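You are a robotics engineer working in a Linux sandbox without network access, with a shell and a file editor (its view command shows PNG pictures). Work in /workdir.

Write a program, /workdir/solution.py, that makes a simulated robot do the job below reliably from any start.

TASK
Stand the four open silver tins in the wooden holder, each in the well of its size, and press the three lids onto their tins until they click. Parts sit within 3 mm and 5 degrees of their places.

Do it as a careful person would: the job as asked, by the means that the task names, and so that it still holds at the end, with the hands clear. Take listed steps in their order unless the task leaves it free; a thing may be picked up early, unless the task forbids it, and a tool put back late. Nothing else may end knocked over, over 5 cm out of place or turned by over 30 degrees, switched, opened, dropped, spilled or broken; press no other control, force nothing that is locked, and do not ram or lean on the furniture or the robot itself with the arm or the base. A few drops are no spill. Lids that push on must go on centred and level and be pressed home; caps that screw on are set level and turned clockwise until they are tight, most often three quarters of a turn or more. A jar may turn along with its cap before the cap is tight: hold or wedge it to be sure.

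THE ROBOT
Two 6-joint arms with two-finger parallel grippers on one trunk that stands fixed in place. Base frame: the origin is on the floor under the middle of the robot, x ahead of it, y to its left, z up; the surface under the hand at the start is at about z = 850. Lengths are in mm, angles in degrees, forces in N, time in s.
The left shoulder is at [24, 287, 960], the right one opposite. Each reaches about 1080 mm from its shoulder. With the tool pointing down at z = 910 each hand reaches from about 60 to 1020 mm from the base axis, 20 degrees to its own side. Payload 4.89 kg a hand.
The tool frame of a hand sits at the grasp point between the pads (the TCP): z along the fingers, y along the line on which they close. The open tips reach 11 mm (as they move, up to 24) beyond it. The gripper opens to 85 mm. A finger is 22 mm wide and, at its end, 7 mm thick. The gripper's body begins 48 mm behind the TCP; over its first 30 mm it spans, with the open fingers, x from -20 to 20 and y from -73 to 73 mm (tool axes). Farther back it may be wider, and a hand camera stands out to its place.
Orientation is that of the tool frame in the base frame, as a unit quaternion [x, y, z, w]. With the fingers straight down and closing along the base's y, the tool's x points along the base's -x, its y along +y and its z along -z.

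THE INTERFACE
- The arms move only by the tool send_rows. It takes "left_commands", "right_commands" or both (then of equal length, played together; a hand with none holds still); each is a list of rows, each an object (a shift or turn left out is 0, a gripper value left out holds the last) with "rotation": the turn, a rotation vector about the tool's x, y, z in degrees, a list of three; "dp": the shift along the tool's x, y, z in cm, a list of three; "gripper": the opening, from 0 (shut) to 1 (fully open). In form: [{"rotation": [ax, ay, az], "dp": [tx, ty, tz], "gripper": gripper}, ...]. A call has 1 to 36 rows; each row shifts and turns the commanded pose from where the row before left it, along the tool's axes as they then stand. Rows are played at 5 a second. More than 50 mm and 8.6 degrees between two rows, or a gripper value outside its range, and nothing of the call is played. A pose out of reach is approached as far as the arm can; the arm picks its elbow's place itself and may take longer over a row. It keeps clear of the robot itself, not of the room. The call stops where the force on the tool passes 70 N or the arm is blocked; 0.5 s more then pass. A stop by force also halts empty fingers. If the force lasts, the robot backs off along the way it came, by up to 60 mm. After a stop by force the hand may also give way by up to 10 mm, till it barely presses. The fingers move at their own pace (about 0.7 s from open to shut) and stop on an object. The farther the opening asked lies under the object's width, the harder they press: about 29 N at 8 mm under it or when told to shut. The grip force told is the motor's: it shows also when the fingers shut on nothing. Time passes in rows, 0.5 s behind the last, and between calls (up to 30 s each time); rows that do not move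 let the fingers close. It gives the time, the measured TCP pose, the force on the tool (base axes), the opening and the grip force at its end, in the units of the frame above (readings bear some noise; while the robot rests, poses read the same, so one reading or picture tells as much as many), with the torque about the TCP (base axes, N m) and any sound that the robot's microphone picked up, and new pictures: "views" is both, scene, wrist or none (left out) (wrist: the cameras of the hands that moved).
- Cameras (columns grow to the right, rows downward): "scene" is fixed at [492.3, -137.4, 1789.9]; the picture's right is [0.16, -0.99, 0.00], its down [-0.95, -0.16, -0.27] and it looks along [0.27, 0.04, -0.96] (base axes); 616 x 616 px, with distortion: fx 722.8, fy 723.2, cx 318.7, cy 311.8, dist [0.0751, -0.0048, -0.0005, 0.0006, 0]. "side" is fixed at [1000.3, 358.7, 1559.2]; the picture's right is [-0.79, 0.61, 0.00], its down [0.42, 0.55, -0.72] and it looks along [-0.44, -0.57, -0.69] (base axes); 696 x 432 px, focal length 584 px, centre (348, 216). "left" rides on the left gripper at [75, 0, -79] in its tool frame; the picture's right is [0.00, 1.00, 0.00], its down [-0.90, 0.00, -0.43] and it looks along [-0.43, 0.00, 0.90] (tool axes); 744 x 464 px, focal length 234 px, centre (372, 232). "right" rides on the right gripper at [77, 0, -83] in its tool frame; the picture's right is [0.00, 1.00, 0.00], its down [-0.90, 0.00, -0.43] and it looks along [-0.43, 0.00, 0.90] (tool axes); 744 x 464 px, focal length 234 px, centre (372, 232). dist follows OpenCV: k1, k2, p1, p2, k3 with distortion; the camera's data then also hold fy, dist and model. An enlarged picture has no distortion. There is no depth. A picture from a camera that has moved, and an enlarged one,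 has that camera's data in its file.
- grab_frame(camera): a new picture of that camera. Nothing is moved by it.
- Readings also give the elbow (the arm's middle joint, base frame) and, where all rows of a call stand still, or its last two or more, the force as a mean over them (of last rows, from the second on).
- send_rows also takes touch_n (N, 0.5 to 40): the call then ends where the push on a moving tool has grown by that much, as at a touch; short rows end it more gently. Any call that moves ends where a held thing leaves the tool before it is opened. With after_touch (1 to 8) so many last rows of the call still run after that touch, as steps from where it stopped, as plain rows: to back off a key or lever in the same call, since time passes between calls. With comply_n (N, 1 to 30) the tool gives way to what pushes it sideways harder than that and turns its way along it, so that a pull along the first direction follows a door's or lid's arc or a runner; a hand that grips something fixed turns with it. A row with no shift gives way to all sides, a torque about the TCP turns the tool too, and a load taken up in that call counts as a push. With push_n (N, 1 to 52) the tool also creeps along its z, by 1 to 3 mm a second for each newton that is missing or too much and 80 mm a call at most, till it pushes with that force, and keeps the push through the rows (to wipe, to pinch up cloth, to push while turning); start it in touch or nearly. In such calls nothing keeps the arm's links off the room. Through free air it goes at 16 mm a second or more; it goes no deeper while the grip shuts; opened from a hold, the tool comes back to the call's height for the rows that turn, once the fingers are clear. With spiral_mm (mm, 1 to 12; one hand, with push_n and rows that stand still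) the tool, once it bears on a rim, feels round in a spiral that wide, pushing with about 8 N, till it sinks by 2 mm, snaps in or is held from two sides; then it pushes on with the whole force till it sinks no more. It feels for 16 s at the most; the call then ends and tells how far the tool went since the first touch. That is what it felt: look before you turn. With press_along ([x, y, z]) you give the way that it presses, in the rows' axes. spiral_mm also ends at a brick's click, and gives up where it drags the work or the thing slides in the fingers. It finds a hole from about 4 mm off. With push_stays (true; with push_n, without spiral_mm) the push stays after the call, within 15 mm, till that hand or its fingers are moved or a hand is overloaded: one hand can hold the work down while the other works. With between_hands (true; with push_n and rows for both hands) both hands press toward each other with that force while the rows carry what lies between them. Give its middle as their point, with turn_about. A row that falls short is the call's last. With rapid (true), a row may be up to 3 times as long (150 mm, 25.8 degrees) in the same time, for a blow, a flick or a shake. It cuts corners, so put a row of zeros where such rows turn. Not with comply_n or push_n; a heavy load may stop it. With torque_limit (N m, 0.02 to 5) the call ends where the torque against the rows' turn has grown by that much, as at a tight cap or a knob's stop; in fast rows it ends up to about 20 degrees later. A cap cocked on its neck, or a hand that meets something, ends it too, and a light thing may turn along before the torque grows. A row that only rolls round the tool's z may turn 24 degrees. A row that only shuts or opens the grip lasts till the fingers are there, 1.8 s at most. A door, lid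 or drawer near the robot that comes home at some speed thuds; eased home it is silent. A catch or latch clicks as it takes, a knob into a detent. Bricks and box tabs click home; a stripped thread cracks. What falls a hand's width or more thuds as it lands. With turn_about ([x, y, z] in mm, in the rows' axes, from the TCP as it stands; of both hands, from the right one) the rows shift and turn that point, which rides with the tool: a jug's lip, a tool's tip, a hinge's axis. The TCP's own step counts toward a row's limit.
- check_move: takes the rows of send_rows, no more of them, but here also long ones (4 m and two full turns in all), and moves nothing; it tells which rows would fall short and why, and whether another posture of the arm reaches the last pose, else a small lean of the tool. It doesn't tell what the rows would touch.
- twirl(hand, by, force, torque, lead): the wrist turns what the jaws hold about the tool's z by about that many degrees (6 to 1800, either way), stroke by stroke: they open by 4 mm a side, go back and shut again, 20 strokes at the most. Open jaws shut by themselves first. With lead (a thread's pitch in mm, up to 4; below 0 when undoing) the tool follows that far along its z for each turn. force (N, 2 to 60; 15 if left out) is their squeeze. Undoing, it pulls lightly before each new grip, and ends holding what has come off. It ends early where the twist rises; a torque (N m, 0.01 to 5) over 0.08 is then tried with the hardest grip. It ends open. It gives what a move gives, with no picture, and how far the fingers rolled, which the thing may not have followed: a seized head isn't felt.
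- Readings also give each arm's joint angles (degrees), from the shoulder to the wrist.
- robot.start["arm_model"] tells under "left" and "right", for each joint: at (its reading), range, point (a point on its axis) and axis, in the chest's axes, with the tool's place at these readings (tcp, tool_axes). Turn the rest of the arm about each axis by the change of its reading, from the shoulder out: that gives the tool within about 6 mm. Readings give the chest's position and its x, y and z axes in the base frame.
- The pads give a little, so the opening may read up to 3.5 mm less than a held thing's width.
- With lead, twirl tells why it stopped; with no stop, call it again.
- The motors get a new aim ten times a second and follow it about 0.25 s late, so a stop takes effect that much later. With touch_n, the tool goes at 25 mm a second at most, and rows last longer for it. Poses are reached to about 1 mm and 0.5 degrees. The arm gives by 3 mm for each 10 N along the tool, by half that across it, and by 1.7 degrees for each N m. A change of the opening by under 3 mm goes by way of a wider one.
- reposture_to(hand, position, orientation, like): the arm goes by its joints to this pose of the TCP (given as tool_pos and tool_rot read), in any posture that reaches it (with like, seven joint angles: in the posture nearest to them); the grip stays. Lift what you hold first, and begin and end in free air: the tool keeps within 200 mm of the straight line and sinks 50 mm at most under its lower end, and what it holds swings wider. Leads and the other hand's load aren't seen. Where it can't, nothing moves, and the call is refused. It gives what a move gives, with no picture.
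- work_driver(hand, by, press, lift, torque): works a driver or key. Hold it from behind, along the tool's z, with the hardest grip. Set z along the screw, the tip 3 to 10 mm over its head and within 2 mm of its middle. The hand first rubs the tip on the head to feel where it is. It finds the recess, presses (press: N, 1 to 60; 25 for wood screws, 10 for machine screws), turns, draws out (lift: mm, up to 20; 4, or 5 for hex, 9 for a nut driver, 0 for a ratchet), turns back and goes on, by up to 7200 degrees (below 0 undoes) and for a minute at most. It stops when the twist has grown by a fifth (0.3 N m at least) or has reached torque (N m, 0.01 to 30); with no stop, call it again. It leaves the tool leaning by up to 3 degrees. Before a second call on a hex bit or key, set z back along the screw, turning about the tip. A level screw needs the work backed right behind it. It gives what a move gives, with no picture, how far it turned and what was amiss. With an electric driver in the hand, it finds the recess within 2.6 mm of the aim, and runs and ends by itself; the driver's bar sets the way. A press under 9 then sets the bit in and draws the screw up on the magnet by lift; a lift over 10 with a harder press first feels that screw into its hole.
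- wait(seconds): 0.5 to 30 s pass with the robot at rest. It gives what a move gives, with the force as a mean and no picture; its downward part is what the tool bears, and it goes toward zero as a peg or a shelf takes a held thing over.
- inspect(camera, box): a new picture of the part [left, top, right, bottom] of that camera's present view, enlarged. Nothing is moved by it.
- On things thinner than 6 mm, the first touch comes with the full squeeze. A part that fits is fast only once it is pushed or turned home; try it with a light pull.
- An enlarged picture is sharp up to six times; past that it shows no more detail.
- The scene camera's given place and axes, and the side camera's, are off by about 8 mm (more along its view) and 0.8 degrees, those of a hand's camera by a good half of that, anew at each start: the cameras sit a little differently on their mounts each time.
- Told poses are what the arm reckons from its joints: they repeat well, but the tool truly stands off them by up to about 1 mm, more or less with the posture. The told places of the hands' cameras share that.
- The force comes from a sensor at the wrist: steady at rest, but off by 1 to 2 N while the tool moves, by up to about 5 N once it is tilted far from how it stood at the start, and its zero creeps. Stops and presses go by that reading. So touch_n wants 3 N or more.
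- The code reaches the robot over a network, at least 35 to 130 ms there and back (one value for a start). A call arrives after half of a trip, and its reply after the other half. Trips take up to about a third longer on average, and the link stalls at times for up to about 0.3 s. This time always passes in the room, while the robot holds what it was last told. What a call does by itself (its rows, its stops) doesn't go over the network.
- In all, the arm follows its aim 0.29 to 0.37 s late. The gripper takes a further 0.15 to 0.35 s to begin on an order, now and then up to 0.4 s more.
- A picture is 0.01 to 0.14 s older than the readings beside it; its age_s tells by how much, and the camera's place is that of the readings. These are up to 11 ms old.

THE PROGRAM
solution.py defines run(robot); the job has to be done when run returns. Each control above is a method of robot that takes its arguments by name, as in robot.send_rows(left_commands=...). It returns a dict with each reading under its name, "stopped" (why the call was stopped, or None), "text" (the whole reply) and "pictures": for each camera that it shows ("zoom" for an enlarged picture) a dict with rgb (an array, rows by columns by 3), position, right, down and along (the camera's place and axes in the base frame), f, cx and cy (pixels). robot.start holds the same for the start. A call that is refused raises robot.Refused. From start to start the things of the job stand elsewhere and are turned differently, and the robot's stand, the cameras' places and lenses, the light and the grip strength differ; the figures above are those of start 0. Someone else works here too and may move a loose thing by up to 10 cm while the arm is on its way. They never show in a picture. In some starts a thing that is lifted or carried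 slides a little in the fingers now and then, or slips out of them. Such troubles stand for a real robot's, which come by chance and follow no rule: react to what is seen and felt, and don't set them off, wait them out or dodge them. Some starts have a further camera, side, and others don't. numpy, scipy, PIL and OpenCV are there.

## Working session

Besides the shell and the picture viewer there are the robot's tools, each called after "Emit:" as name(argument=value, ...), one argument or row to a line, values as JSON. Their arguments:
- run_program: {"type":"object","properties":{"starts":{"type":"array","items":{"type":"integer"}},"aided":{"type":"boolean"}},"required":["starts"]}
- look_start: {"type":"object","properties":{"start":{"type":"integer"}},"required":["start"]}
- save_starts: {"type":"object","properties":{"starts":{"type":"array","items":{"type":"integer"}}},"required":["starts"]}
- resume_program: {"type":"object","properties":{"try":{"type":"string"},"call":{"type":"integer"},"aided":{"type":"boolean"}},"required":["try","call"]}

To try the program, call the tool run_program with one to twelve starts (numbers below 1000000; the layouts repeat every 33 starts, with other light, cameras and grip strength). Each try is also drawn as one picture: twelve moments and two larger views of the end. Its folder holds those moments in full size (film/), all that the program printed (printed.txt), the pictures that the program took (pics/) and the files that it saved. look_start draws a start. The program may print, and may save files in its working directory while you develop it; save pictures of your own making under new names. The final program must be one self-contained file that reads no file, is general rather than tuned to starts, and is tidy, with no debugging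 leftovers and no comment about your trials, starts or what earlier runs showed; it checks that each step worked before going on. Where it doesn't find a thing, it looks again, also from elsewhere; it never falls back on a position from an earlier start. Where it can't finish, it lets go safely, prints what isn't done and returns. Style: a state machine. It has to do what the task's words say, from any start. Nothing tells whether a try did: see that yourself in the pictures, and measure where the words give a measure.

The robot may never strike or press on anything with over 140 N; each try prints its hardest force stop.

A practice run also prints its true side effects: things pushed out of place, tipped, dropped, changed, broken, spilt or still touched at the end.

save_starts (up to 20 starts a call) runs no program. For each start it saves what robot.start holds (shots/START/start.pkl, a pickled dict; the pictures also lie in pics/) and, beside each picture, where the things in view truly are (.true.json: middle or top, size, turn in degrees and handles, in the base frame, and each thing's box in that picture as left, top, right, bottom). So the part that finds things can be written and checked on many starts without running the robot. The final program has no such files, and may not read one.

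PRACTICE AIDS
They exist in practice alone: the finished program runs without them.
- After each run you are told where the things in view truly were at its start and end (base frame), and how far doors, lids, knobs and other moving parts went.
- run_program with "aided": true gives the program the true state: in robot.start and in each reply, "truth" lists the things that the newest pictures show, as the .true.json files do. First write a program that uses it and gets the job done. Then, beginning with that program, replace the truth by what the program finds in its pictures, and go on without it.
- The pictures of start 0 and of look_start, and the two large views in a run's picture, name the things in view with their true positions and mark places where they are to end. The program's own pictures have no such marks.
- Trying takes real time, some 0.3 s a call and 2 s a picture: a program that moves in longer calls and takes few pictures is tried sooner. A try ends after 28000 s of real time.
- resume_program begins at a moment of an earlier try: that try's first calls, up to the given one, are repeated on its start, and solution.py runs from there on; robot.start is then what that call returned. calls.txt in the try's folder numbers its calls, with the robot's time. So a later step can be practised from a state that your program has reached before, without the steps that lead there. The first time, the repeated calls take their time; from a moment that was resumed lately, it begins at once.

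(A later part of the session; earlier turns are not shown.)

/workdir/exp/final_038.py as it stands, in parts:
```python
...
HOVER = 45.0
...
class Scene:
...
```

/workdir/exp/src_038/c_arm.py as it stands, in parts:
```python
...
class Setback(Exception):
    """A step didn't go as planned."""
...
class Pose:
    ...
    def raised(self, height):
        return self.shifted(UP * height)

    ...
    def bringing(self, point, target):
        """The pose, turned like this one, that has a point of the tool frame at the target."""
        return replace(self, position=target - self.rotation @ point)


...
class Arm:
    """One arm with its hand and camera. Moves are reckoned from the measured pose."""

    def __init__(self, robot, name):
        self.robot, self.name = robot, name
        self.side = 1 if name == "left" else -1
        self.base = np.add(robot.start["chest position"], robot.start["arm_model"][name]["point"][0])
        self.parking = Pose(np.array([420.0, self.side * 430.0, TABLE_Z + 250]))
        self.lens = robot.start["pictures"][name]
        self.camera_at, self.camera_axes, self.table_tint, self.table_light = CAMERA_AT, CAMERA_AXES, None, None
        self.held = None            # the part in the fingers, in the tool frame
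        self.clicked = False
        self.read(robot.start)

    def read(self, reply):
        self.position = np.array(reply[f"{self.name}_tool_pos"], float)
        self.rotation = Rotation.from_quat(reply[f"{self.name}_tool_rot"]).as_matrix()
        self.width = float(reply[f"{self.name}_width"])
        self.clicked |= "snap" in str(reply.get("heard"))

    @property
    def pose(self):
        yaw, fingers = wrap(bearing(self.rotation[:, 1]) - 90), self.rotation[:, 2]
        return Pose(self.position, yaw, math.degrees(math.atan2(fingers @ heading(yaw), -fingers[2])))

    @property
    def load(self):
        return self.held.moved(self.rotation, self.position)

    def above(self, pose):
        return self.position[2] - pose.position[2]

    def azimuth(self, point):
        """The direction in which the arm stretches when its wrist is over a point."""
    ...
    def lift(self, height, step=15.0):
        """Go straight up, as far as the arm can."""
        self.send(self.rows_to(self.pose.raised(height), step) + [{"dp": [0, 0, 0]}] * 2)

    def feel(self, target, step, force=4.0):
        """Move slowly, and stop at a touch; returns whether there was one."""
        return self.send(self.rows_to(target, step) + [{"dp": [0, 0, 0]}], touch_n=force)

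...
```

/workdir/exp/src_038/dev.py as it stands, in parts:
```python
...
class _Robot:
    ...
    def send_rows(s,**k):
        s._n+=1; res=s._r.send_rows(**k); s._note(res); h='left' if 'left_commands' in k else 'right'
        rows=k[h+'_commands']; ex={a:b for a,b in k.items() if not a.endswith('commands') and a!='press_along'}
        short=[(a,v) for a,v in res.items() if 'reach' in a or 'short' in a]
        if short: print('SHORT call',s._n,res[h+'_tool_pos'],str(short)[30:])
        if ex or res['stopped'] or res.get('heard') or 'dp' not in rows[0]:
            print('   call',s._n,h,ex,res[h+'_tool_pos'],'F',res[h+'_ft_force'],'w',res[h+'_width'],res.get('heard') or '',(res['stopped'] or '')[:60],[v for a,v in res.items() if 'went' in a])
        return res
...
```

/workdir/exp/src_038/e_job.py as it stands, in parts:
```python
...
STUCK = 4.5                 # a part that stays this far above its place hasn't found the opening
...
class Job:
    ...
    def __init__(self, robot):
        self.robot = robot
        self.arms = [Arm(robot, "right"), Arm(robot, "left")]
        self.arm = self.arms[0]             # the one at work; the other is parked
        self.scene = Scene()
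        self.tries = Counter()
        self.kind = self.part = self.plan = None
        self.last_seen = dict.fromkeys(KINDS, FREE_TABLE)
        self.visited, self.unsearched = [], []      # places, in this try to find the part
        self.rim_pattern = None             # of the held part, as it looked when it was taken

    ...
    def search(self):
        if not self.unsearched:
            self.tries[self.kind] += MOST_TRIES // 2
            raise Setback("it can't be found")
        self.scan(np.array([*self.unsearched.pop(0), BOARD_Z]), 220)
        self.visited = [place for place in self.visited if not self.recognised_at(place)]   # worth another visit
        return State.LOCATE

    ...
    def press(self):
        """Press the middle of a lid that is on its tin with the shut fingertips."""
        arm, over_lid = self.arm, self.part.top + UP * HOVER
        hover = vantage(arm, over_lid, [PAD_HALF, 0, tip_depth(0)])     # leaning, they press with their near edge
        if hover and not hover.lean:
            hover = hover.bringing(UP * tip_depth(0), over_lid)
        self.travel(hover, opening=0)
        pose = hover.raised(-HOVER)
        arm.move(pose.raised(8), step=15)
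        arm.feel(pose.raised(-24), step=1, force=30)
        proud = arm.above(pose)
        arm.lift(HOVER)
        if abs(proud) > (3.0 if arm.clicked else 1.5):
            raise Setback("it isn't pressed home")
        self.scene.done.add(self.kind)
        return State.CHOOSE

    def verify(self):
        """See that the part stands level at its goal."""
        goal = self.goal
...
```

```bash
cd /workdir && python3 - <<'E'
import glob,re
for r in sorted(glob.glob('runs/0[1-3]*/dev.txt')):
    out=[];cur=None
    for l in open(r):
        m=re.match(r'== (cap|press) (\w+) lid',l)
        if m: cur=m.group(1)+':'+m.group(2); out.append([cur])
        elif l.startswith('=='): cur=None
        elif cur and 'call' in l and 'touch_n' in l or (cur and 'push_n' in l):
            t=re.search(r"\{'(touch_n|push_n)': ([\d.]+)",l); z=re.search(r'\[[-\d.]+, [-\d.]+, ([\d.]+)\] F \[[-\d.]+, [-\d.]+, ([-\d.]+)\]',l)
            out[-1].append('%s%s%s'%(t.group(2),'*' if 'snap' in l else '', '' if 'stopped' in l else '~'))
    caps={}
    for o in out:
        caps.setdefault(o[0].split(':')[1],[]).append(o[0][0]+'('+' '.join(o[1:])+')')
    print(r.split('/')[1],' | '.join(k[0]+' '+''.join(v)+('' if '*' in ''.join(v) else ' NOSNAP') for k,v in caps.items()))
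E
```

```text
010_start1 l c(4.0 14*~)p(30) | s c(4.0 14*)p(30) | t c(4.0 14*)p(30)
010_start10 l c(4.0 14*~)p(30) | s c(4.0 14*)p(30) | t c(4.0 14*)p(30)
010_start11 l c(4.0 14*)p(30) | s c(4.0 14*~)p(30) | t c(4.0 14*)p(30)
010_start14 l c(4.0 14*~)p(30) | s c(4.0 14*~)p(30) | t c(4.0 14*~)p(30)
010_start15 l c(4.0 14*)p(30) | s c(4.0 14*)p(30) | t c(4.0 14*)p(30)
010_start2 l c(4.0 14*)p(30) | s c(4.0 9~ 14*)p(30) | t c(4.0 14*)p(30)
010_start3 l c(4.0 14*)p(30) | s c(4.0 14*)p(30) | t c(4.0 14*)p(30)
010_start4 l c(4.0 14*)p(30) | s c(4.0 14*)p(30) | t c(4.0 14*)p(30)
010_start5 l c(4.0 9~ 14*)p(30) | s c(4.0 14*)p(30) | t c(4.0 14*)p(30)
010_start6 l c(4.0 9 14*~)p(30) | s c(4.0 14*)p(30) | t c(4.0 14*)p(30)
010_start7 l c(4.0 14*~)p(30) | s c(4.0 14*~)p(30) | t c(4.0 14*~)p(30)
010_start8 
013_start12 l c(4.0 14*)p(30) | s c(4.0 14*)p(30) | t c()c(4.0 9 8~)c(4.0 9 8~)c(4.0 9 8~)c(4.0 9 8~)c(4.0 9 8~)c(4.0 9 8~)c(4.0 9 8~)c(4.0 9 8~) NOSNAP
013_start16 l c(4.0 14*~)p(30) | s c(4.0 14*~)p(30) | t c(4.0 14*~)p(30)
013_start18 l c(4.0 14*)p(30) | s c(4.0 14*)p(30) | t c(4.0 14*)p(30)
013_start19 l c(4.0 9 14*)p(30) | s c(4.0 14*)p(30) | t c(4.0 14*)p(30)
013_start20 l c(4.0 14*)p(30) | s c(4.0 14*)p(30) | t c(4.0 14*)p(30)
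013_start21 l c(4.0 14*)p(30) | s c(4.0 14*)p(30) | t c(4.0 14*)p(30)
013_start23 l c(4.0 14*)p(30) | s c(4.0 14*)p(30) | t c(4.0 14*)p(30)
013_start24 l c(4.0 14*)p(30) | s c(4.0 14*)p(30) | t c(4.0 14*)p(30)
013_start42 s c(4.0 14*)p(30) | t c(4.0 14*)p(30)
013_start46 l c(4.0 14*~)p(30) | s c()c(4.0 9~ 14*~)p(30) | t c(4.0 14*)p(30)
013_start50 l c(4.0 14~)p(30*) | s c(4.0 14*)p(30) | t c(4.0 14*)p(30)
013_start8 l c(4.0 14*)p(30) | s c(4.0 14*)p(30) | t c(4.0 14*)p(30)
014_start12 t c(4.0 14*)p(30)
015_start12 t c(4.0 14*)p(30)
016_start0 l c(4.0 14*~)p(30) | s c(4.0 14*)p(30) | t c(4.0 14*)p(30)
016_start12 l c(4.0 14*)p(30) | s c(4.0 14*)p(30) | t c(4.0 14*)p(30)
016_start17 l c(4.0 14*)p(30) | s c(4.0 14*)p(30) | t c(4.0 14*)p(30)
016_start25 l c(4.0 14*~)p(30) | s c(4.0 14*~)p(30) | t c(4.0 14*)p(30)
016_start26 l c(4.0 14*~)p(30) | s c(4.0 14*)p(30) | t c(4.0 14*)p(30)
016_start27 l c(4.0 14*)p(30) | s c(4.0 14*)p(30) | t c(4.0 14*)p(30)
016_start28 l c(4.0 14*~)p(30) | s c(4.0 14*~)p(30) | t c(4.0 14*~)p(30)
016_start30 l c(4.0 9~ 14*)p(30) | s c(4.0 14*)p(30) | t c(4.0 14*)p(30)
016_start31 l c(4.0 14*~)p(30) | s c(4.0 14*~)p(30) | t c(4.0 14*~)p(30)
016_start32 l c(4.0 9~ 14*~)p(30) | s c(4.0 14*)p(30) | t c(4.0 14*)p(30)
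016_start42 l c(4.0 14*~)p(30) | s c(4.0 14*)p(30) | t c(4.0 14*)p(30)
016_start9 l c(4.0 14*~)p(30) | s c(4.0 14*~)p(30) | t c(4.0 14*~)p(30)
017_start100 l c(4.0 14*)p(30) | s c(4.0 14*)p(30) | t c()c(4.0 14*)p(30)
017_start101 l c(4.0 14*)p(30) | s c(4.0 14*)p(30) | t c(4.0 14*)p(30)
017_start102 l c(4.0 14*)p(30) | s c(4.0 14*)p(30) | t c(4.0 9*)p(30)
017_start103 l c(4.0 9~ 14*~)p(30) | s c(4.0 14*)p(30) | t c(4.0 14*)p(30)
017_start104 l c(4.0 14*)p(30) | s c(4.0 14*~)p(30) | t c(4.0 14*)p(30)
017_start105 l c(4.0 14*~)p(30) | s c(4.0 14*)p(30) | t c(4.0 14*)p(30)
017_start106 l c(4.0 14*)p(30) | s c(4.0 14*)p(30) | t c(4.0 14*)p(30)
017_start107 l c(4.0 14*)p(30) | s c(4.0 9 14*)p(30) | t c(4.0 14*)p(30)
017_start110 l c(4.0 14*)p(30) | s c(4.0 14*)p(30) | t c(4.0 14*)p(30)
017_start113 l c(4.0 14*)p(30) | s c(4.0 14*)p(30) | t c(4.0 14*)p(30)
017_start118 l c(4.0 14*)p(30) | s c(4.0 14*)p(30) | t c(4.0 14*)p(30)
017_start99 l c(4.0 9~ 14*)p(30) | s c(4.0 14*)p(30) | t c(4.0 14*)p(30)
019_start1 s c()c(4.0 14)p(30) NOSNAP | t c(4.0 14)p(30) NOSNAP | l c(4.0 14*)p(30)
019_start15 t c(4.0 14)p(30) NOSNAP | l c(4.0 14)p(30) NOSNAP | s c(4.0 14)p(30) NOSNAP
019_start7 l c(4.0 9 8~)c()c(4.0 14~)p(30) NOSNAP | s c(4.0 14~)p(30) NOSNAP | t c(4.0 14~)p(30) NOSNAP
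020_start1 t c(4.0 14*)p(30)
020_start15 t c(4.0 14*)p(30) | l c(4.0 9~ 14*)p(30) | s c(4.0 14*)p(30)
020_start7 l c(4.0 9 8~)c(4.0 14*~)p(30) | s c(4.0 14*~)p(30) | t c(4.0 14*~)p(30)
021_start10 s c(4.0 9 8)c(4.0 9 8)c(4.0 14*)p(30) | t c(4.0 9 8)c(4.0 9 8)c(4.0 9 8 14) NOSNAP
021_start14 s c(4.0 9 8)c(4.0 14*~)p(30) | t c(4.0 14*~)p(30) | l c(4.0 14~)p(30) NOSNAP
021_start2 s c(4.0 14*)p(30) | t c(4.0 9 8* 14)p(30) | l c()c()c()c()c()c()c() NOSNAP
021_start3 l c(4.0 14*)p(30) | t c(4.0 14*)p(30)
021_start4 s c(4.0 14*)p(30) | t c(4.0 14*)p(30)
021_start5 l c(4.0 9~ 14*)p(30) | t c(4.0 14*)p(30)
021_start6 s c(4.0 9 8)c(4.0 9 8)c(4.0 9 8)c()c(4.0 14*)p(30) | t c(4.0 14*)p(30) | l c(4.0 14*)p(30)
021_start8 l c(4.0 14*)p(30) | s c(4.0 14*)p(30) | t c(4.0 14*)p(30)
022_start10 l c(4.0 14*)p(30) | s c(4.0 14*)p(30) | t c(4.0 14*)p(30)
022_start2 l c(4.0 14*)p(30) | s c(4.0 14*)p(30) | t c(4.0 14*)p(30)
022_start3 l c(4.0 14*)p(30) | t p(30*)
022_start4 l c(4.0 14*)p(30) | s c(4.0 14*)p(30)
022_start5 s c(4.0 14*)p(30) | t c(4.0 14*)p(30) | l c(4.0 14*)p(30)
023_start16 l c(4.0 14*~)p(30) | s c(4.0 14*~)p(30)
023_start18 l c(4.0 14*)p(30)p(30) | s c(4.0 14*)p(30) | t c(4.0 14*)p(30)
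023_start21 l c(4.0 14*)p(30) | t c(4.0 14*)p(30) | s c(4.0 14*)p(30)
023_start3 l c(4.0 9~ 14*~)p(30) | s c(4.0 14*)p(30)
023_start4 l p(30*) | s c(4.0 14*)p(30) | t c(4.0 14*)p(30)
023_start7 l p(30*) | s c(4.0 14*~)p(30) | t c(4.0 14*~)p(30)
024_start20 l c(4.0 14*)p(30) | s c(4.0 14*)p(30) | t c(4.0 14*)p(30)
024_start22 l c(4.0 9~ 14*)p(30) | s c(4.0 14*)p(30) | t c(4.0 14*)p(30)
024_start23 l c(4.0 14*)p(30) | s c(4.0 14*)p(30) | t c(4.0 14*)p(30)c()c()c()c(4.0 9 8 14)p(30)
024_start24 l c(4.0 14*)p(30) | s c(4.0 14*)p(30)p(30) | t c(4.0 14*)p(30)
024_start29 l c(4.0 14*~)p(30) | s c(4.0 14*)p(30) | t c(4.0 14*)p(30)
024_start3 l c(4.0 14*)p(30) | s c(4.0 14*)p(30) | t c(4.0 14*)p(30)
025_start108 l c(4.0 14*~)p(30) | s c(4.0 14*)p(30) | t c(4.0 14*)p(30)
025_start109 l c(4.0 9 14)c(4.0 14*~)p(30) | s c(4.0 14*)p(30) | t c(4.0 14*)p(30)
025_start111 l c(4.0 14*~)p(30) | s c(4.0 14*)p(30) | t c(4.0 14*)p(30)
025_start112 l c(4.0 14*~)p(30) | s c(4.0 14*)p(30) | t c(4.0 14*)p(30)
025_start114 l c(4.0 14*)p(30) | s c(4.0 14*)p(30) | t c(4.0 14*)p(30)
025_start116 l c(4.0 14*~)p(30) | s c(4.0 14*)p(30) | t c(4.0 14*)p(30)
025_start119 l c(4.0 9 14*)p(30) | s c(4.0 14*)p(30) | t c(4.0 14*)p(30)
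025_start122 l c(4.0 9 14*)p(30) | s c(4.0 14*)p(30) | t c(4.0 14*)p(30)
025_start125 l c(4.0 14*)p(30) | s c(4.0 14*)p(30) | t c(4.0 14*)p(30)
025_start132 l c(4.0 14*~)p(30) | s c(4.0 14*~)p(30) | t c(4.0 14*)p(30)
030_start146 l c(4.0 14*)p(30) | s c(4.0 9 14*)p(30) | t c(4.0 14*)p(30)
030_start154 l c(4.0 14*)p(30) | s c(4.0 14*)p(30) | t c(4.0 14*)p(30)
031_start135 l c()c()c(4.0 14*)p(30) | t c(4.0 14*)p(30)
031_start142 l c(4.0 14*~)p(30) | t c(4.0 14*)p(30)
031_start150 l c(4.0 14*)p(30) | t c(4.0 14*)p(30)
032_start135 l c(4.0 9 14*)p(30) | t c(4.0 14*)p(30)
032_start142 l c(4.0 14*~)p(30) | t c()c(4.0 14*)p(30)
033_start142 l c(4.0 14*~)p(30) | t c(4.0 14*)p(30)
033_start150 l c(4.0 14*)p(30) | t c(4.0 14*)p(30)
035_start165 l c(4.0 9 14*)p(30) | s c(4.0 14*)p(30) | t c(4.0 14*)p(30)
035_start198 l c(4.0 14*~)p(30) | s c()c(4.0 14*)p(30) | t c(4.0 14*)p(30)
035_start231 l c(4.0 14*)p(30) | s c(4.0 14*~)p(30) | t c(4.0 14*)p(30)
035_start264 l c(4.0 14*~)p(30) | s c(4.0 14*)p(30) | t c(4.0 14*~)p(30)
035_start297 l c(4.0 14*~)p(30) | s c(4.0 14*)p(30) | t c(4.0 14*)p(30)
035_start99 l c(4.0 14*)p(30) | s c(4.0 14*)p(30)
036_start99 l c(4.0 14*~)p(30) | s c(4.0 9 14*)p(30) | t c(4.0 14*)p(30)
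037_start198 l c(4.0 14*)p(30) | s c(4.0 14*~)p(30) | t c(4.0 14*)p(30)
037_start264 l c(4.0 14*~)p(30) | s c(4.0 14*~)p(30) | t c(4.0 14*)p(30)
037_start330 l c(4.0 14*~)p(30) | s c(4.0 14*~)p(30) | t c(4.0 14*~)p(30)
037_start363 l c(4.0 14*~)p(30) | s c(4.0 14*)p(30) | t c(4.0 14*~)p(30)
```

Emit:
resume_program(
  try="038_start168",
  call=148,
  aided=true,
)

```text
start 168: the program ran to its end; ended at 255 s after 1 calls; force stops 0; side effects: large tin lid is still touched; picture: runs/043_start168/film.png
truly, at the start (base frame, mm): tiny silver tin middle [666.0, -46.0, 873.0], turned -152.0 degrees; small silver tin middle [801.0, -57.0, 873.0], turned -94.0 degrees; silver disc tin middle [731.0, -35.0, 871.0], turned -109.0 degrees; large silver tin middle [771.0, -165.0, 874.0], turned 119.0 degrees; tiny silver lid middle [640.0, 45.0, 855.0], turned -90.0 degrees; small silver lid middle [627.0, 101.0, 855.0], turned -46.0 degrees; large silver lid middle [632.0, 204.0, 855.0], turned -97.0 degrees; pick-up magnet middle [640.0, 270.0, 872.0], turned -90.0 degrees; kitchen scale tare button middle [664.0, 345.0, 869.0], slid to -0.0 (shut 0.0, open 2.0); glass bowl middle [666.0, -267.0, 890.0], turned -94.0 degrees; small binder clip lever middle [669.0, -277.0, 879.0], turned to -0.0 degrees (shut 0.0, open 160.0); small binder clip jaw middle [665.0, -272.0, 874.0], turned to -0.0 degrees (shut 0.0, open 38.0); small binder clip middle [665.0, -272.0, 872.0], turned -113.0 degrees; small binder clip lever middle [669.0, -277.0, 876.0], turned to -0.0 degrees (shut 0.0, open 160.0); small binder clip jaw middle [685.0, -282.0, 879.0], turned to -0.0 degrees (shut 0.0, open 38.0); small binder clip middle [685.0, -282.0,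 877.0], turned 73.0 degrees
truly, at the end (base frame, mm): tiny silver tin middle [740.0, 183.0, 874.0], turned -133.0 degrees; small silver tin middle [740.0, 110.0, 874.0], turned -84.0 degrees; silver disc tin middle [811.0, 183.0, 873.0], turned -89.0 degrees; large silver tin middle [812.0, 109.0, 875.0], turned 149.0 degrees; tiny silver lid middle [640.0, 45.0, 855.0], turned -90.0 degrees; small silver lid middle [627.0, 101.0, 855.0], turned -46.0 degrees; large silver lid middle [812.0, 110.0, 885.0], turned -77.0 degrees; wooden disc holder middle [775.0, 145.0, 861.0], turned -90.0 degrees; blue binder clip lever middle [891.0, 225.0, 855.0], turned to -0.0 degrees (shut 0.0, open 160.0); blue binder clip lever middle [891.0, 225.0, 852.0], turned to -0.0 degrees (shut 0.0, open 160.0); blue binder clip jaw middle [883.0, 240.0, 856.0], turned to -0.0 degrees (shut 0.0, open 38.0); glass bowl middle [916.0, -8.0, 890.0], turned -94.0 degrees; blue binder clip middle [883.0, 240.0, 854.0], turned -150.0 degrees; pick-up magnet middle [640.0, 270.0, 872.0], turned -90.0 degrees; plywood base board middle [795.0, -136.0, 856.0], turned -89.0 degrees; eraser middle [885.0, 345.0, 856.0], turned -82.0 degrees
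truly, parts that move: kitchen scale tare button slides from 0 (shut) to 2 (open) mm: -0 at the start, -0 to -0 on the way, -0 at the end; small binder clip lever turns from 0 (shut) to 160 (open) degrees: -0 at the start, -0 to -0 on the way, -0 at the end; small binder clip jaw turns from 0 (shut) to 38 (open) degrees: -0 at the start, -0 to -0 on the way, -0 at the end; small binder clip lever turns from 0 (shut) to 160 (open) degrees: -0 at the start, -0 to -0 on the way, -0 at the end; small binder clip jaw turns from 0 (shut) to 38 (open) degrees: -0 at the start, -0 to -0 on the way, -0 at the end; blue binder clip lever turns from 0 (shut) to 160 (open) degrees: -0 at the start, -0 to -0 on the way, -0 at the end; blue binder clip lever turns from 0 (shut) to 160 (open) degrees: -0 at the start, -0 to -0 on the way, -0 at the end; blue binder clip jaw turns from 0 (shut) to 38 (open) degrees: -0 at the start, -0 to -0 on the way, -0 at the end
None [811.9, 109.5, 913.7] [-1.0, -0.3, 3.6] 0.0
chest axes: [[1.0, 0.0, 0.0001], [0.0, 1.0, 0.0], [-0.0001, 0.0, 1.0]]
stopped in row 26 (left hand): the force on the tool changed by as much as was asked; the commanded pose now lies on the row's line, as far along as the tool got
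{'name': 'large silver tin', 'centre': [812.0, 110.0, 875.0], 'size': [54.0, 54.0, 24.0], 'yaw': 149.0, 'tilt': 0, 'foot_top_z': [863.0, 887.0]}
{'name': 'large silver lid', 'centre': [812.0, 110.0, 885.0], 'size': [57.0, 57.0, 10.0], 'yaw': -77.0, 'tilt': 0, 'foot_top_z': [880.0, 890.0]}
```

```bash
cd /workdir; grep -A14 "== cap large" runs/021_start14/dev.txt | cut -c1-220; grep -A3 "== press large" runs/021_start14/dev.txt runs/013_start50/dev.txt | cut -c1-220; cat > solution.py <<'E'
def show(tag, r):
    print(tag, r.get("heard"), r["clock"], r["left_tool_pos"], r["left_ft_force"], r["left_ft_torque"], str(r["stopped"])[:40])
def truth(robot):
    print([(t["centre"], t["tilt"], t["yaw"], t["foot_top_z"]) for t in robot.grab_frame(camera="scene")["truth"] if "large silver" in t["name"]])
def run(robot):
    show("start", robot.start)
    show("touch", robot.send_rows(left_commands=[{"dp": [0, 0, 0.1]}] * 14, touch_n=4))
    truth(robot)
    for n in (10, 15, 20, 25, 30, 35, 40, 45, 50):
        r = robot.send_rows(left_commands=[{"dp": [0, 0, 0]}] * 8, push_n=n)
        show(n, r)
        if r.get("heard"): break
    truth(robot)
    robot.send_rows(left_commands=[{"dp": [0, 0, -1.5]}] * 3)
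    truth(robot)
E
```

```text
== cap large lid t=786.6 n=426
   look 139 left [863.4 107.9 946.6]
   grip zero 0.74 [(0.0, 0.74, [0.0, 0.0]), (-6.0, 0.51, [-6.0, 8.0]), (6.0, 0.57, [-6.0, 3.5])]
   look 140 left [863.4 107.9 946.6]
   disc (array([ 1.7, -2.1,  0. ]), 'r 26.86/26.60 sh 0.94', array([862.2, 106.9, 887.5]))
   call 433 left {'touch_n': 4.0} [864.0, 105.8, 902.8] F [-0.9, -0.1, 1.1] w 56.0  stopped in row 14 (left hand): the force on the tool changed []
   call 434 left {'touch_n': 14} [864.4, 105.6, 899.2] F [-1.5, -0.1, 11.3] w 56.5   []
   call 435 left {} [864.1, 105.8, 899.8] F [-0.9, -0.5, -0.3] w 65.2 snap  []
== verify large lid t=805.5 n=436
   look 141 left [860.9 108.6 958.3]
   disc (array([ 2.4, -2.3,  0. ]), 'r 27.54/27.40 sh 0.96', array([862.9, 106.7, 888.5]))
== press large lid t=808.7 n=439
   call 442 left {'touch_n': 30} [862.6, 106.9, 913.5] F [-1.3, 0.0, 3.7] w 0.0  stopped in row 27 (left hand): the force on the tool changed []
== choose large lid t=820.0 n=443
== locate small lid t=820.0 n=443
runs/021_start14/dev.txt:== press large lid t=808.7 n=439
runs/021_start14/dev.txt-   call 442 left {'touch_n': 30} [862.6, 106.9, 913.5] F [-1.3, 0.0, 3.7] w 0.0  stopped in row 27 (left hand): the force on the tool changed []
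runs/021_start14/dev.txt-== choose large lid t=820.0 n=443
runs/021_start14/dev.txt-== locate small lid t=820.0 n=443
--
runs/013_start50/dev.txt:== press large lid t=276.0 n=157
runs/013_start50/dev.txt-   call 160 left {'touch_n': 30} [864.0, 158.7, 912.5] F [-3.1, -0.4, 5.4] w 0.0 snap stopped in row 28 (left hand): the force on the tool changed []
runs/013_start50/dev.txt-== choose large lid t=287.8 n=161
runs/013_start50/dev.txt-== locate small lid t=287.8 n=161
```

Emit:
resume_program(
  try="038_start168",
  call=147,
  aided=true,
)

```text
start 168: the program ran to its end; ended at 275 s after 14 calls; force stops 0; side effects: none; picture: runs/044_start168/film.png
truly, at the start (base frame, mm): tiny silver tin middle [666.0, -46.0, 873.0], turned -152.0 degrees; small silver tin middle [801.0, -57.0, 873.0], turned -94.0 degrees; silver disc tin middle [731.0, -35.0, 871.0], turned -109.0 degrees; large silver tin middle [771.0, -165.0, 874.0], turned 119.0 degrees; tiny silver lid middle [640.0, 45.0, 855.0], turned -90.0 degrees; small silver lid middle [627.0, 101.0, 855.0], turned -46.0 degrees; large silver lid middle [632.0, 204.0, 855.0], turned -97.0 degrees; pick-up magnet middle [640.0, 270.0, 872.0], turned -90.0 degrees; kitchen scale tare button middle [664.0, 345.0, 869.0], slid to -0.0 (shut 0.0, open 2.0); glass bowl middle [666.0, -267.0, 890.0], turned -94.0 degrees; small binder clip lever middle [669.0, -277.0, 879.0], turned to -0.0 degrees (shut 0.0, open 160.0); small binder clip jaw middle [665.0, -272.0, 874.0], turned to -0.0 degrees (shut 0.0, open 38.0); small binder clip middle [665.0, -272.0, 872.0], turned -113.0 degrees; small binder clip lever middle [669.0, -277.0, 876.0], turned to -0.0 degrees (shut 0.0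, open 160.0); small binder clip jaw middle [685.0, -282.0, 879.0], turned to -0.0 degrees (shut 0.0, open 38.0); small binder clip middle [685.0, -282.0, 877.0], turned 73.0 degrees
truly, at the end (base frame, mm): tiny silver tin middle [740.0, 183.0, 874.0], turned -133.0 degrees; small silver tin middle [740.0, 110.0, 874.0], turned -84.0 degrees; silver disc tin middle [811.0, 183.0, 873.0], turned -89.0 degrees; large silver tin middle [812.0, 110.0, 876.0], turned 149.0 degrees; tiny silver lid middle [640.0, 45.0, 855.0], turned -90.0 degrees; small silver lid middle [627.0, 101.0, 855.0], turned -46.0 degrees; large silver lid middle [812.0, 110.0, 885.0], turned -77.0 degrees; wooden disc holder middle [776.0, 145.0, 861.0], turned -90.0 degrees; blue binder clip lever middle [891.0, 225.0, 855.0], turned to -0.0 degrees (shut 0.0, open 160.0); blue binder clip lever middle [891.0, 225.0, 852.0], turned to -0.0 degrees (shut 0.0, open 160.0); glass bowl middle [916.0, -8.0, 890.0], turned -94.0 degrees; blue binder clip jaw middle [883.0, 240.0, 856.0], turned to -0.0 degrees (shut 0.0, open 38.0); blue binder clip middle [883.0, 240.0, 854.0], turned -150.0 degrees; pick-up magnet middle [640.0, 270.0, 872.0], turned -90.0 degrees; plywood base board middle [795.0, -136.0, 856.0], turned -89.0 degrees; eraser middle [885.0, 345.0, 856.0], turned -82.0 degrees
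truly, parts that move: kitchen scale tare button slides from 0 (shut) to 2 (open) mm: -0 at the start, -0 to -0 on the way, -0 at the end; small binder clip lever turns from 0 (shut) to 160 (open) degrees: -0 at the start, -0 to -0 on the way, -0 at the end; small binder clip jaw turns from 0 (shut) to 38 (open) degrees: -0 at the start, -0 to -0 on the way, -0 at the end; small binder clip lever turns from 0 (shut) to 160 (open) degrees: -0 at the start, -0 to -0 on the way, -0 at the end; small binder clip jaw turns from 0 (shut) to 38 (open) degrees: -0 at the start, -0 to -0 on the way, -0 at the end; blue binder clip lever turns from 0 (shut) to 160 (open) degrees: -0 at the start, -0 to -0 on the way, -0 at the end; blue binder clip lever turns from 0 (shut) to 160 (open) degrees: -0 at the start, -0 to -0 on the way, -0 at the end; blue binder clip jaw turns from 0 (shut) to 38 (open) degrees: -0 at the start, -0 to -0 on the way, -0 at the end
start None 248.6 [811.1, 109.6, 920.5] [-0.3, -0.2, 0.0] [0.0, -0.04, 0.03] None
touch None 251.3 [811.4, 109.6, 913.8] [-0.3, -0.1, 1.2] [0.02, -0.07, 0.03] stopped in row 11 (left hand): the force
[([812.0, 110.0, 875.0], 0, 149.0, [863.0, 888.0]), ([811.0, 110.0, 885.0], 0, -77.0, [880.0, 890.0])]
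10 None 253.9 [811.8, 109.3, 913.4] [-1.3, 0.1, 9.8] [0.06, 0.04, 0.01] None
15 None 256.3 [811.6, 109.1, 913.1] [-1.2, 0.2, 16.0] [-0.06, 0.05, 0.03] None
20 None 258.7 [811.8, 109.1, 913.0] [-3.5, -1.1, 19.8] [-0.07, 0.07, 0.02] None
25 None 261.1 [811.8, 109.1, 912.9] [-4.2, -1.3, 25.1] [0.01, 0.13, 0.02] None
30 None 263.5 [811.8, 109.0, 912.8] [-3.9, 0.2, 30.2] [0.04, 0.13, 0.03] None
35 None 265.9 [811.8, 108.9, 912.7] [-4.9, 0.8, 33.9] [0.04, 0.17, 0.03] None
40 None 268.5 [812.0, 108.9, 912.6] [-7.1, 0.0, 41.0] [0.02, 0.32, 0.03] None
45 None 270.9 [811.9, 108.7, 912.6] [-6.5, 1.4, 44.6] [0.03, 0.28, 0.04] None
50 None 273.3 [812.0, 108.7, 912.4] [-8.8, 0.5, 50.3] [0.05, 0.38, 0.04] None
[([813.0, 109.0, 875.0], 0, 149.0, [863.0, 887.0]), ([813.0, 109.0, 884.0], 0, -77.0, [879.0, 889.0])]
[([812.0, 110.0, 876.0], 0, 149.0, [863.0, 888.0]), ([812.0, 110.0, 885.0], 0, -77.0, [880.0, 890.0])]
```

```bash
cd /workdir && cat > solution.py <<'E'
def run(robot):
    t = robot.start["text"]
    print(robot.start.get("heard"), robot.start["left_tool_pos"], robot.start["left_ft_force"], robot.start["left_width"])
    print(t[t.find("chest axes"):][:900])
E
grep -h snap runs/0[1-3]*/dev.txt | grep -v touch_n | cut -c1-160 | head -20
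```

```text
   call 435 left {} [864.1, 105.8, 899.8] F [-0.9, -0.5, -0.3] w 65.2 snap  []
   call 521 left {'push_n': 8, 'spiral_mm': 4} [738.2, 129.1, 905.3] F [1.7, 2.3, 0.6] w 28.9 snap stopped in row 3 (left hand): it sank and bears again, or is 
   call 498 right {} [823.2, 4.6, 901.4] F [-0.9, 2.1, 4.0] w 22.0 snap  []
```

Emit:
resume_program(
  try="038_start168",
  call=141,
  aided=false,
)

```text
start 168: the program ran to its end; ended at 240 s after 0 calls; force stops 0; side effects: none; picture: runs/045_start168/film.png
truly, at the start (base frame, mm): tiny silver tin middle [666.0, -46.0, 873.0], turned -152.0 degrees; small silver tin middle [801.0, -57.0, 873.0], turned -94.0 degrees; silver disc tin middle [731.0, -35.0, 871.0], turned -109.0 degrees; large silver tin middle [771.0, -165.0, 874.0], turned 119.0 degrees; tiny silver lid middle [640.0, 45.0, 855.0], turned -90.0 degrees; small silver lid middle [627.0, 101.0, 855.0], turned -46.0 degrees; large silver lid middle [632.0, 204.0, 855.0], turned -97.0 degrees; pick-up magnet middle [640.0, 270.0, 872.0], turned -90.0 degrees; kitchen scale tare button middle [664.0, 345.0, 869.0], slid to -0.0 (shut 0.0, open 2.0); glass bowl middle [666.0, -267.0, 890.0], turned -94.0 degrees; small binder clip lever middle [669.0, -277.0, 879.0], turned to -0.0 degrees (shut 0.0, open 160.0); small binder clip jaw middle [665.0, -272.0, 874.0], turned to -0.0 degrees (shut 0.0, open 38.0); small binder clip middle [665.0, -272.0, 872.0], turned -113.0 degrees; small binder clip lever middle [669.0, -277.0, 876.0], turned to -0.0 degrees (shut 0.0, open 160.0); small binder clip jaw middle [685.0, -282.0, 879.0], turned to -0.0 degrees (shut 0.0, open 38.0); small binder clip middle [685.0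, -282.0, 877.0], turned 73.0 degrees
truly, at the end (base frame, mm): tiny silver tin middle [740.0, 183.0, 874.0], turned -133.0 degrees; small silver tin middle [740.0, 110.0, 874.0], turned -84.0 degrees; silver disc tin middle [811.0, 183.0, 873.0], turned -89.0 degrees; large silver tin middle [812.0, 110.0, 876.0], turned 149.0 degrees; tiny silver lid middle [640.0, 45.0, 855.0], turned -90.0 degrees; small silver lid middle [627.0, 101.0, 855.0], turned -46.0 degrees; large silver lid middle [811.0, 110.0, 885.0], turned -77.0 degrees; wooden disc holder middle [775.0, 145.0, 861.0], turned -90.0 degrees; blue binder clip lever middle [891.0, 225.0, 855.0], turned to -0.0 degrees (shut 0.0, open 160.0); blue binder clip lever middle [891.0, 225.0, 852.0], turned to -0.0 degrees (shut 0.0, open 160.0); blue binder clip jaw middle [883.0, 240.0, 856.0], turned to -0.0 degrees (shut 0.0, open 38.0); blue binder clip middle [883.0, 240.0, 854.0], turned -150.0 degrees; glass bowl middle [916.0, -8.0, 890.0], turned -94.0 degrees; pick-up magnet middle [640.0, 270.0, 872.0], turned -90.0 degrees; eraser middle [885.0, 345.0, 856.0], turned -82.0 degrees; plywood base board middle [795.0, -136.0, 856.0], turned -89.0 degrees
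truly, parts that move: kitchen scale tare button slides from 0 (shut) to 2 (open) mm: -0 at the start, -0 to -0 on the way, -0 at the end; small binder clip lever turns from 0 (shut) to 160 (open) degrees: -0 at the start, -0 to -0 on the way, -0 at the end; small binder clip jaw turns from 0 (shut) to 38 (open) degrees: -0 at the start, -0 to -0 on the way, -0 at the end; small binder clip lever turns from 0 (shut) to 160 (open) degrees: -0 at the start, -0 to -0 on the way, -0 at the end; small binder clip jaw turns from 0 (shut) to 38 (open) degrees: -0 at the start, -0 to -0 on the way, -0 at the end; blue binder clip lever turns from 0 (shut) to 160 (open) degrees: -0 at the start, -0 to -0 on the way, -0 at the end; blue binder clip lever turns from 0 (shut) to 160 (open) degrees: -0 at the start, -0 to -0 on the way, -0 at the end; blue binder clip jaw turns from 0 (shut) to 38 (open) degrees: -0 at the start, -0 to -0 on the way, -0 at the end
snap [811.3, 110.0, 898.2] [0.1, -0.2, 0.1] 65.5
chest axes: [[1.0, 0.0, 0.0], [0.0, 1.0, 0.0], [0.0, 0.0, 1.0]]
heard: snap
```

```bash
cd /workdir; cat > solution.py <<'E'
def truth(robot):
    print([(t["name"], t["centre"], t["tilt"]) for t in robot.grab_frame(camera="left")["truth"] if "large silver" in t["name"]])
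def run(robot):
    truth(robot)
    robot.send_rows(left_commands=[{"gripper": 0}] * 2)
    r = robot.send_rows(left_commands=[{"dp": [0, 0, -0.1]}] * 6 + [{"dp": [0, 0, 0]}] * 3)
    print(r["left_tool_pos"], r["left_width"], r.get("heard"))
    truth(robot)
E
grep -n "clicked" src/*.py
```

```text
src/c_arm.py:138:        self.clicked = False
src/c_arm.py:145:        self.clicked |= "snap" in str(reply.get("heard"))
src/e_job.py:217:        if self.insert(self.goal.centre + shift, 14) > STUCK and not arm.clicked:
src/e_job.py:234:        if abs(proud) > (3.0 if arm.clicked else 1.5):
src/e_job.py:377:        home, arm.clicked = self.plan.release.bringing(arm.held.centre, centre), False
src/e_job.py:385:        needs_push = arm.above(home) > 0.5 or (self.kind.is_lid and not arm.clicked)
```

Emit:
resume_program(
  try="038_start168",
  call=141,
  aided=true,
)

```text
start 168: the program ran to its end; ended at 245 s after 4 calls; force stops 0; side effects: large tin lid is still touched; picture: runs/046_start168/film.png
truly, at the start (base frame, mm): tiny silver tin middle [666.0, -46.0, 873.0], turned -152.0 degrees; small silver tin middle [801.0, -57.0, 873.0], turned -94.0 degrees; silver disc tin middle [731.0, -35.0, 871.0], turned -109.0 degrees; large silver tin middle [771.0, -165.0, 874.0], turned 119.0 degrees; tiny silver lid middle [640.0, 45.0, 855.0], turned -90.0 degrees; small silver lid middle [627.0, 101.0, 855.0], turned -46.0 degrees; large silver lid middle [632.0, 204.0, 855.0], turned -97.0 degrees; pick-up magnet middle [640.0, 270.0, 872.0], turned -90.0 degrees; kitchen scale tare button middle [664.0, 345.0, 869.0], slid to -0.0 (shut 0.0, open 2.0); glass bowl middle [666.0, -267.0, 890.0], turned -94.0 degrees; small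 binder clip lever middle [669.0, -277.0, 879.0], turned to -0.0 degrees (shut 0.0, open 160.0); small binder clip jaw middle [665.0, -272.0, 874.0], turned to -0.0 degrees (shut 0.0, open 38.0); small binder clip middle [665.0, -272.0, 872.0], turned -113.0 degrees; small binder clip lever middle [669.0, -277.0, 876.0], turned to -0.0 degrees (shut 0.0, open 160.0); small binder clip jaw middle [685.0, -282.0, 879.0], turned to -0.0 degrees (shut 0.0, open 38.0); small binder clip middle [685.0, -282.0, 877.0], turned 73.0 degrees
truly, at the end (base frame, mm): tiny silver tin middle [740.0, 183.0, 874.0], turned -133.0 degrees; small silver tin middle [740.0, 110.0, 874.0], turned -84.0 degrees; silver disc tin middle [811.0, 183.0, 873.0], turned -89.0 degrees; large silver tin middle [812.0, 110.0, 875.0], turned 149.0 degrees; tiny silver lid middle [640.0, 45.0, 855.0], turned -90.0 degrees; small silver lid middle [627.0, 101.0, 855.0], turned -46.0 degrees; large silver lid middle [812.0, 110.0, 885.0], turned -77.0 degrees; wooden disc holder middle [775.0, 145.0, 861.0], turned -90.0 degrees; blue binder clip lever middle [891.0, 225.0, 855.0], turned to -0.0 degrees (shut 0.0, open 160.0); blue binder clip lever middle [891.0, 225.0, 852.0], turned to -0.0 degrees (shut 0.0, open 160.0); blue binder clip jaw middle [883.0, 240.0, 856.0], turned to -0.0 degrees (shut 0.0, open 38.0); blue binder clip middle [883.0, 240.0, 854.0], turned -150.0 degrees; glass bowl middle [916.0, -8.0, 890.0], turned -94.0 degrees; pick-up magnet middle [640.0, 270.0, 872.0], turned -90.0 degrees; plywood base board middle [795.0, -136.0, 856.0], turned -89.0 degrees; eraser middle [885.0, 345.0, 856.0], turned -82.0 degrees
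truly, parts that move: kitchen scale tare button slides from 0 (shut) to 2 (open) mm: -0 at the start, -0 to -0 on the way, -0 at the end; small binder clip lever turns from 0 (shut) to 160 (open) degrees: -0 at the start, -0 to -0 on the way, -0 at the end; small binder clip jaw turns from 0 (shut) to 38 (open) degrees: -0 at the start, -0 to -0 on the way, -0 at the end; small binder clip lever turns from 0 (shut) to 160 (open) degrees: -0 at the start, -0 to -0 on the way, -0 at the end; small binder clip jaw turns from 0 (shut) to 38 (open) degrees: -0 at the start, -0 to -0 on the way, -0 at the end; blue binder clip lever turns from 0 (shut) to 160 (open) degrees: -0 at the start, -0 to -0 on the way, -0 at the end; blue binder clip lever turns from 0 (shut) to 160 (open) degrees: -0 at the start, -0 to -0 on the way, -0 at the end; blue binder clip jaw turns from 0 (shut) to 38 (open) degrees: -0 at the start, -0 to -0 on the way, -0 at the end
[('large silver tin', [812.0, 110.0, 876.0], 0), ('large silver lid', [811.0, 110.0, 885.0], 0)]
[811.6, 109.8, 898.3] 56.8 None
[('large silver tin', [812.0, 110.0, 875.0], 0), ('large silver lid', [812.0, 110.0, 885.0], 0)]
```

```bash
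cd /workdir && cat > solution.py <<'E'
def truth(robot):
    print([(t["name"], t["centre"], t["tilt"]) for t in robot.grab_frame(camera="left")["truth"] if "large silver" in t["name"]])
def run(robot):
    robot.send_rows(left_commands=[{"gripper": 0}] * 2)
    for k in range(3):
        r = robot.send_rows(left_commands=[{"dp": [0, 0, -0.1]}] * 6 + [{"dp": [0, 0, 0]}] * 3)
        print(r["left_tool_pos"], r["left_ft_force"], r["left_width"], r.get("heard"), r["stopped"])
        truth(robot)
E
```

```text
(no output)
```

Emit:
resume_program(
  try="038_start168",
  call=141,
  aided=true,
)

```text
start 168: the program ran to its end; ended at 251 s after 7 calls; force stops 0; side effects: large tin lid is still touched; picture: runs/047_start168/film.png
truly, at the start (base frame, mm): tiny silver tin middle [666.0, -46.0, 873.0], turned -152.0 degrees; small silver tin middle [801.0, -57.0, 873.0], turned -94.0 degrees; silver disc tin middle [731.0, -35.0, 871.0], turned -109.0 degrees; large silver tin middle [771.0, -165.0, 874.0], turned 119.0 degrees; tiny silver lid middle [640.0, 45.0, 855.0], turned -90.0 degrees; small silver lid middle [627.0, 101.0, 855.0], turned -46.0 degrees; large silver lid middle [632.0, 204.0, 855.0], turned -97.0 degrees; pick-up magnet middle [640.0, 270.0, 872.0], turned -90.0 degrees; kitchen scale tare button middle [664.0, 345.0, 869.0], slid to -0.0 (shut 0.0, open 2.0); glass bowl middle [666.0, -267.0, 890.0], turned -94.0 degrees; small binder clip lever middle [669.0, -277.0, 879.0], turned to -0.0 degrees (shut 0.0, open 160.0); small binder clip jaw middle [665.0, -272.0, 874.0], turned to -0.0 degrees (shut 0.0, open 38.0); small binder clip middle [665.0, -272.0, 872.0], turned -113.0 degrees; small binder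 clip lever middle [669.0, -277.0, 876.0], turned to -0.0 degrees (shut 0.0, open 160.0); small binder clip jaw middle [685.0, -282.0, 879.0], turned to -0.0 degrees (shut 0.0, open 38.0); small binder clip middle [685.0, -282.0, 877.0], turned 73.0 degrees
truly, at the end (base frame, mm): tiny silver tin middle [740.0, 183.0, 874.0], turned -133.0 degrees; small silver tin middle [740.0, 110.0, 874.0], turned -84.0 degrees; silver disc tin middle [811.0, 183.0, 873.0], turned -89.0 degrees; large silver tin middle [811.0, 110.0, 887.0], turned 149.0 degrees; tiny silver lid middle [640.0, 45.0, 855.0], turned -90.0 degrees; small silver lid middle [627.0, 101.0, 855.0], turned -46.0 degrees; large silver lid middle [811.0, 110.0, 896.0], turned -77.0 degrees; wooden disc holder middle [775.0, 145.0, 861.0], turned -90.0 degrees; blue binder clip lever middle [891.0, 225.0, 855.0], turned to -0.0 degrees (shut 0.0, open 160.0); blue binder clip lever middle [891.0, 225.0, 852.0], turned to -0.0 degrees (shut 0.0, open 160.0); blue binder clip jaw middle [883.0, 240.0, 856.0], turned to -0.0 degrees (shut 0.0, open 38.0); blue binder clip middle [883.0, 240.0, 854.0], turned -150.0 degrees; glass bowl middle [916.0, -8.0, 890.0], turned -94.0 degrees; pick-up magnet middle [640.0, 270.0, 872.0], turned -90.0 degrees; plywood base board middle [795.0, -136.0, 856.0], turned -89.0 degrees; eraser middle [885.0, 345.0, 856.0], turned -82.0 degrees
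truly, parts that move: kitchen scale tare button slides from 0 (shut) to 2 (open) mm: -0 at the start, -0 to -0 on the way, -0 at the end; small binder clip lever turns from 0 (shut) to 160 (open) degrees: -0 at the start, -0 to -0 on the way, -0 at the end; small binder clip jaw turns from 0 (shut) to 38 (open) degrees: -0 at the start, -0 to -0 on the way, -0 at the end; small binder clip lever turns from 0 (shut) to 160 (open) degrees: -0 at the start, -0 to -0 on the way, -0 at the end; small binder clip jaw turns from 0 (shut) to 38 (open) degrees: -0 at the start, -0 to -0 on the way, -0 at the end; blue binder clip lever turns from 0 (shut) to 160 (open) degrees: -0 at the start, -0 to -0 on the way, -0 at the end; blue binder clip lever turns from 0 (shut) to 160 (open) degrees: -0 at the start, -0 to -0 on the way, -0 at the end; blue binder clip jaw turns from 0 (shut) to 38 (open) degrees: -0 at the start, -0 to -0 on the way, -0 at the end
[811.7, 109.8, 898.3] [-0.3, -0.3, 2.2] 56.8 None None
[('large silver tin', [812.0, 110.0, 875.0], 0), ('large silver lid', [812.0, 110.0, 885.0], 0)]
[811.3, 110.0, 903.1] [0.1, 0.1, -0.5] 56.8 None None
[('large silver tin', [811.0, 110.0, 881.0], 0), ('large silver lid', [811.0, 110.0, 890.0], 0)]
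[811.4, 110.1, 909.3] [-0.1, 0.2, -0.4] 56.8 None None
[('large silver tin', [811.0, 110.0, 887.0], 0), ('large silver lid', [811.0, 110.0, 896.0], 0)]
```

```bash
cd /workdir && python3 - <<'E'
def sub(p,a,b):
    s=open(p).read(); assert s.count(a)==1,(p,a,s.count(a)); open(p,'w').write(s.replace(a,b))
A,J='src/c_arm.py','src/e_job.py'
sub(A,'''    def __init__(self, robot, name):
        self.robot, self.name = robot, name
''','''    def __init__(self, robot, name, on_click):
        self.robot, self.name, self.on_click = robot, name, on_click
''')
sub(A,'''        self.clicked = False
''','')
sub(A,'''        self.clicked |= "snap" in str(reply.get("heard"))
''','''        if "snap" in str(reply.get("heard")):
            self.on_click()
''')
sub(J,'''        self.robot = robot
        self.arms = [Arm(robot, "right"), Arm(robot, "left")]
        self.arm = self.arms[0]             # the one at work; the other is parked
        self.scene = Scene()
        self.tries = Counter()
        self.kind = self.part = self.plan = None
''','''        self.robot = robot
        self.kind = self.part = self.plan = None
        self.clicked = set()                # the lids that were heard to click
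        self.arms = [Arm(robot, name, lambda: self.clicked.add(self.kind)) for name in ("right", "left")]
        self.arm = self.arms[0]             # the one at work; the other is parked
        self.scene = Scene()
        self.tries = Counter()
''')
sub(J,'> STUCK and not arm.clicked:','> STUCK and not self.has_clicked:')
sub(J,'''        arm.feel(pose.raised(-24), step=1, force=30)
        proud = arm.above(pose)
        arm.lift(HOVER)
        if abs(proud) > (3.0 if arm.clicked else 1.5):
            raise Setback("it isn't pressed home")
''','''        arm.feel(pose.raised(-24), step=1, force=30)
        if not self.has_clicked:
            arm.feel(pose.raised(-30), step=1, force=40)
        proud = arm.above(pose)
        arm.lift(HOVER)
        if not self.has_clicked:
            raise Setback("it doesn't click")
        if abs(proud) > 3.0:
            raise Setback("it isn't pressed home")
''')
sub(J,'''        home, arm.clicked = self.plan.release.bringing(arm.held.centre, centre), False
''','''        home = self.plan.release.bringing(arm.held.centre, centre)
''')
sub(J,'(self.kind.is_lid and not arm.clicked)','(self.kind.is_lid and not self.has_clicked)')
sub(J,'''    @property
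    def is_hard_to_find(self):''','''    @property
    def has_clicked(self):
        return self.kind in self.clicked

    @property
    def is_hard_to_find(self):''')
E
cat build.sh; cat exp/hide.py | head -30; grep -n "Arm(" -r src exp/*.py | head; ./build.sh; diff exp/final_038.py solution.py
```

```text
#!/bin/bash
cd /workdir
cat src/[a-z]_*.py > solution.py
[ "$1" = dev ] && cat src/dev.py >> solution.py
[ -n "$2" ] && cat "$2" >> solution.py
python3 -c "import ast;ast.parse(open('solution.py').read())" && wc -l solution.py


# ---- practice only: the small tin is invisible where it stands at the start, to make the program search and give up
_st=silver_things; _AT=[]
def silver_things(first,second):
    discs,others=_st(first,second)
    if not _AT:
        tins=[p for p in [d.centre for d in discs]+others if 865<p[2]<895 and 780<p[0]<950]
        _AT.append(min(tins,key=lambda p:min(flat_distance(p,q) for q in ((820,-15),(801,-57),(906,-134)))))
        print('   hidden',_AT[0])
    return [d for d in discs if flat_distance(d.centre,_AT[0])>40],[p for p in others if flat_distance(p,_AT[0])>45]
src/e_job.py:41:        self.arms = [Arm(robot, name, lambda: self.clicked.add(self.kind)) for name in ("right", "left")]
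exp/cover.py:7:arms=[Arm(R(),h) for h in('right','left')]
exp/final_026.py:1198:        self.arms = [Arm(robot, "right"), Arm(robot, "left")]
exp/final_034.py:1218:        self.arms = [Arm(robot, "right"), Arm(robot, "left")]
exp/final_038.py:1226:        self.arms = [Arm(robot, "right"), Arm(robot, "left")]
exp/p_short.py:4:    r=_Robot(robot); arm=Arm(r,'right'); print(arm.pose)
exp/reach.py:3:arms=[Arm(R,'right'),Arm(R,'left')]
exp/t17.py:4:arms=[Arm(R,'right'),Arm(R,'left')]; print([a.base for a in arms])
exp/t18.py:6:arms=[Arm(R,'right'),Arm(R,'left')]
1588 solution.py
794,795c794,795
<     def __init__(self, robot, name):
<         self.robot, self.name = robot, name
---
>     def __init__(self, robot, name, on_click):
>         self.robot, self.name, self.on_click = robot, name, on_click
802d801
<         self.clicked = False
809c808,809
<         self.clicked |= "snap" in str(reply.get("heard"))
---
>         if "snap" in str(reply.get("heard")):
>             self.on_click()
1226c1226,1228
<         self.arms = [Arm(robot, "right"), Arm(robot, "left")]
---
>         self.kind = self.part = self.plan = None
>         self.clicked = set()                # the lids that were heard to click
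>         self.arms = [Arm(robot, name, lambda: self.clicked.add(self.kind)) for name in ("right", "left")]
1230d1231
<         self.kind = self.part = self.plan = None
1404c1405
<         if self.insert(self.goal.centre + shift, 14) > STUCK and not arm.clicked:
---
>         if self.insert(self.goal.centre + shift, 14) > STUCK and not self.has_clicked:
1418a1420,1421
>         if not self.has_clicked:
>             arm.feel(pose.raised(-30), step=1, force=40)
1421c1424,1426
<         if abs(proud) > (3.0 if arm.clicked else 1.5):
---
>         if not self.has_clicked:
>             raise Setback("it doesn't click")
>         if abs(proud) > 3.0:
1478a1484,1487
>     def has_clicked(self):
>         return self.kind in self.clicked
> 
>     @property
1564c1573
<         home, arm.clicked = self.plan.release.bringing(arm.held.centre, centre), False
---
>         home = self.plan.release.bringing(arm.held.centre, centre)
1572c1581
<         needs_push = arm.above(home) > 0.5 or (self.kind.is_lid and not arm.clicked)
---
>         needs_push = arm.above(home) > 0.5 or (self.kind.is_lid and not self.has_clicked)
```

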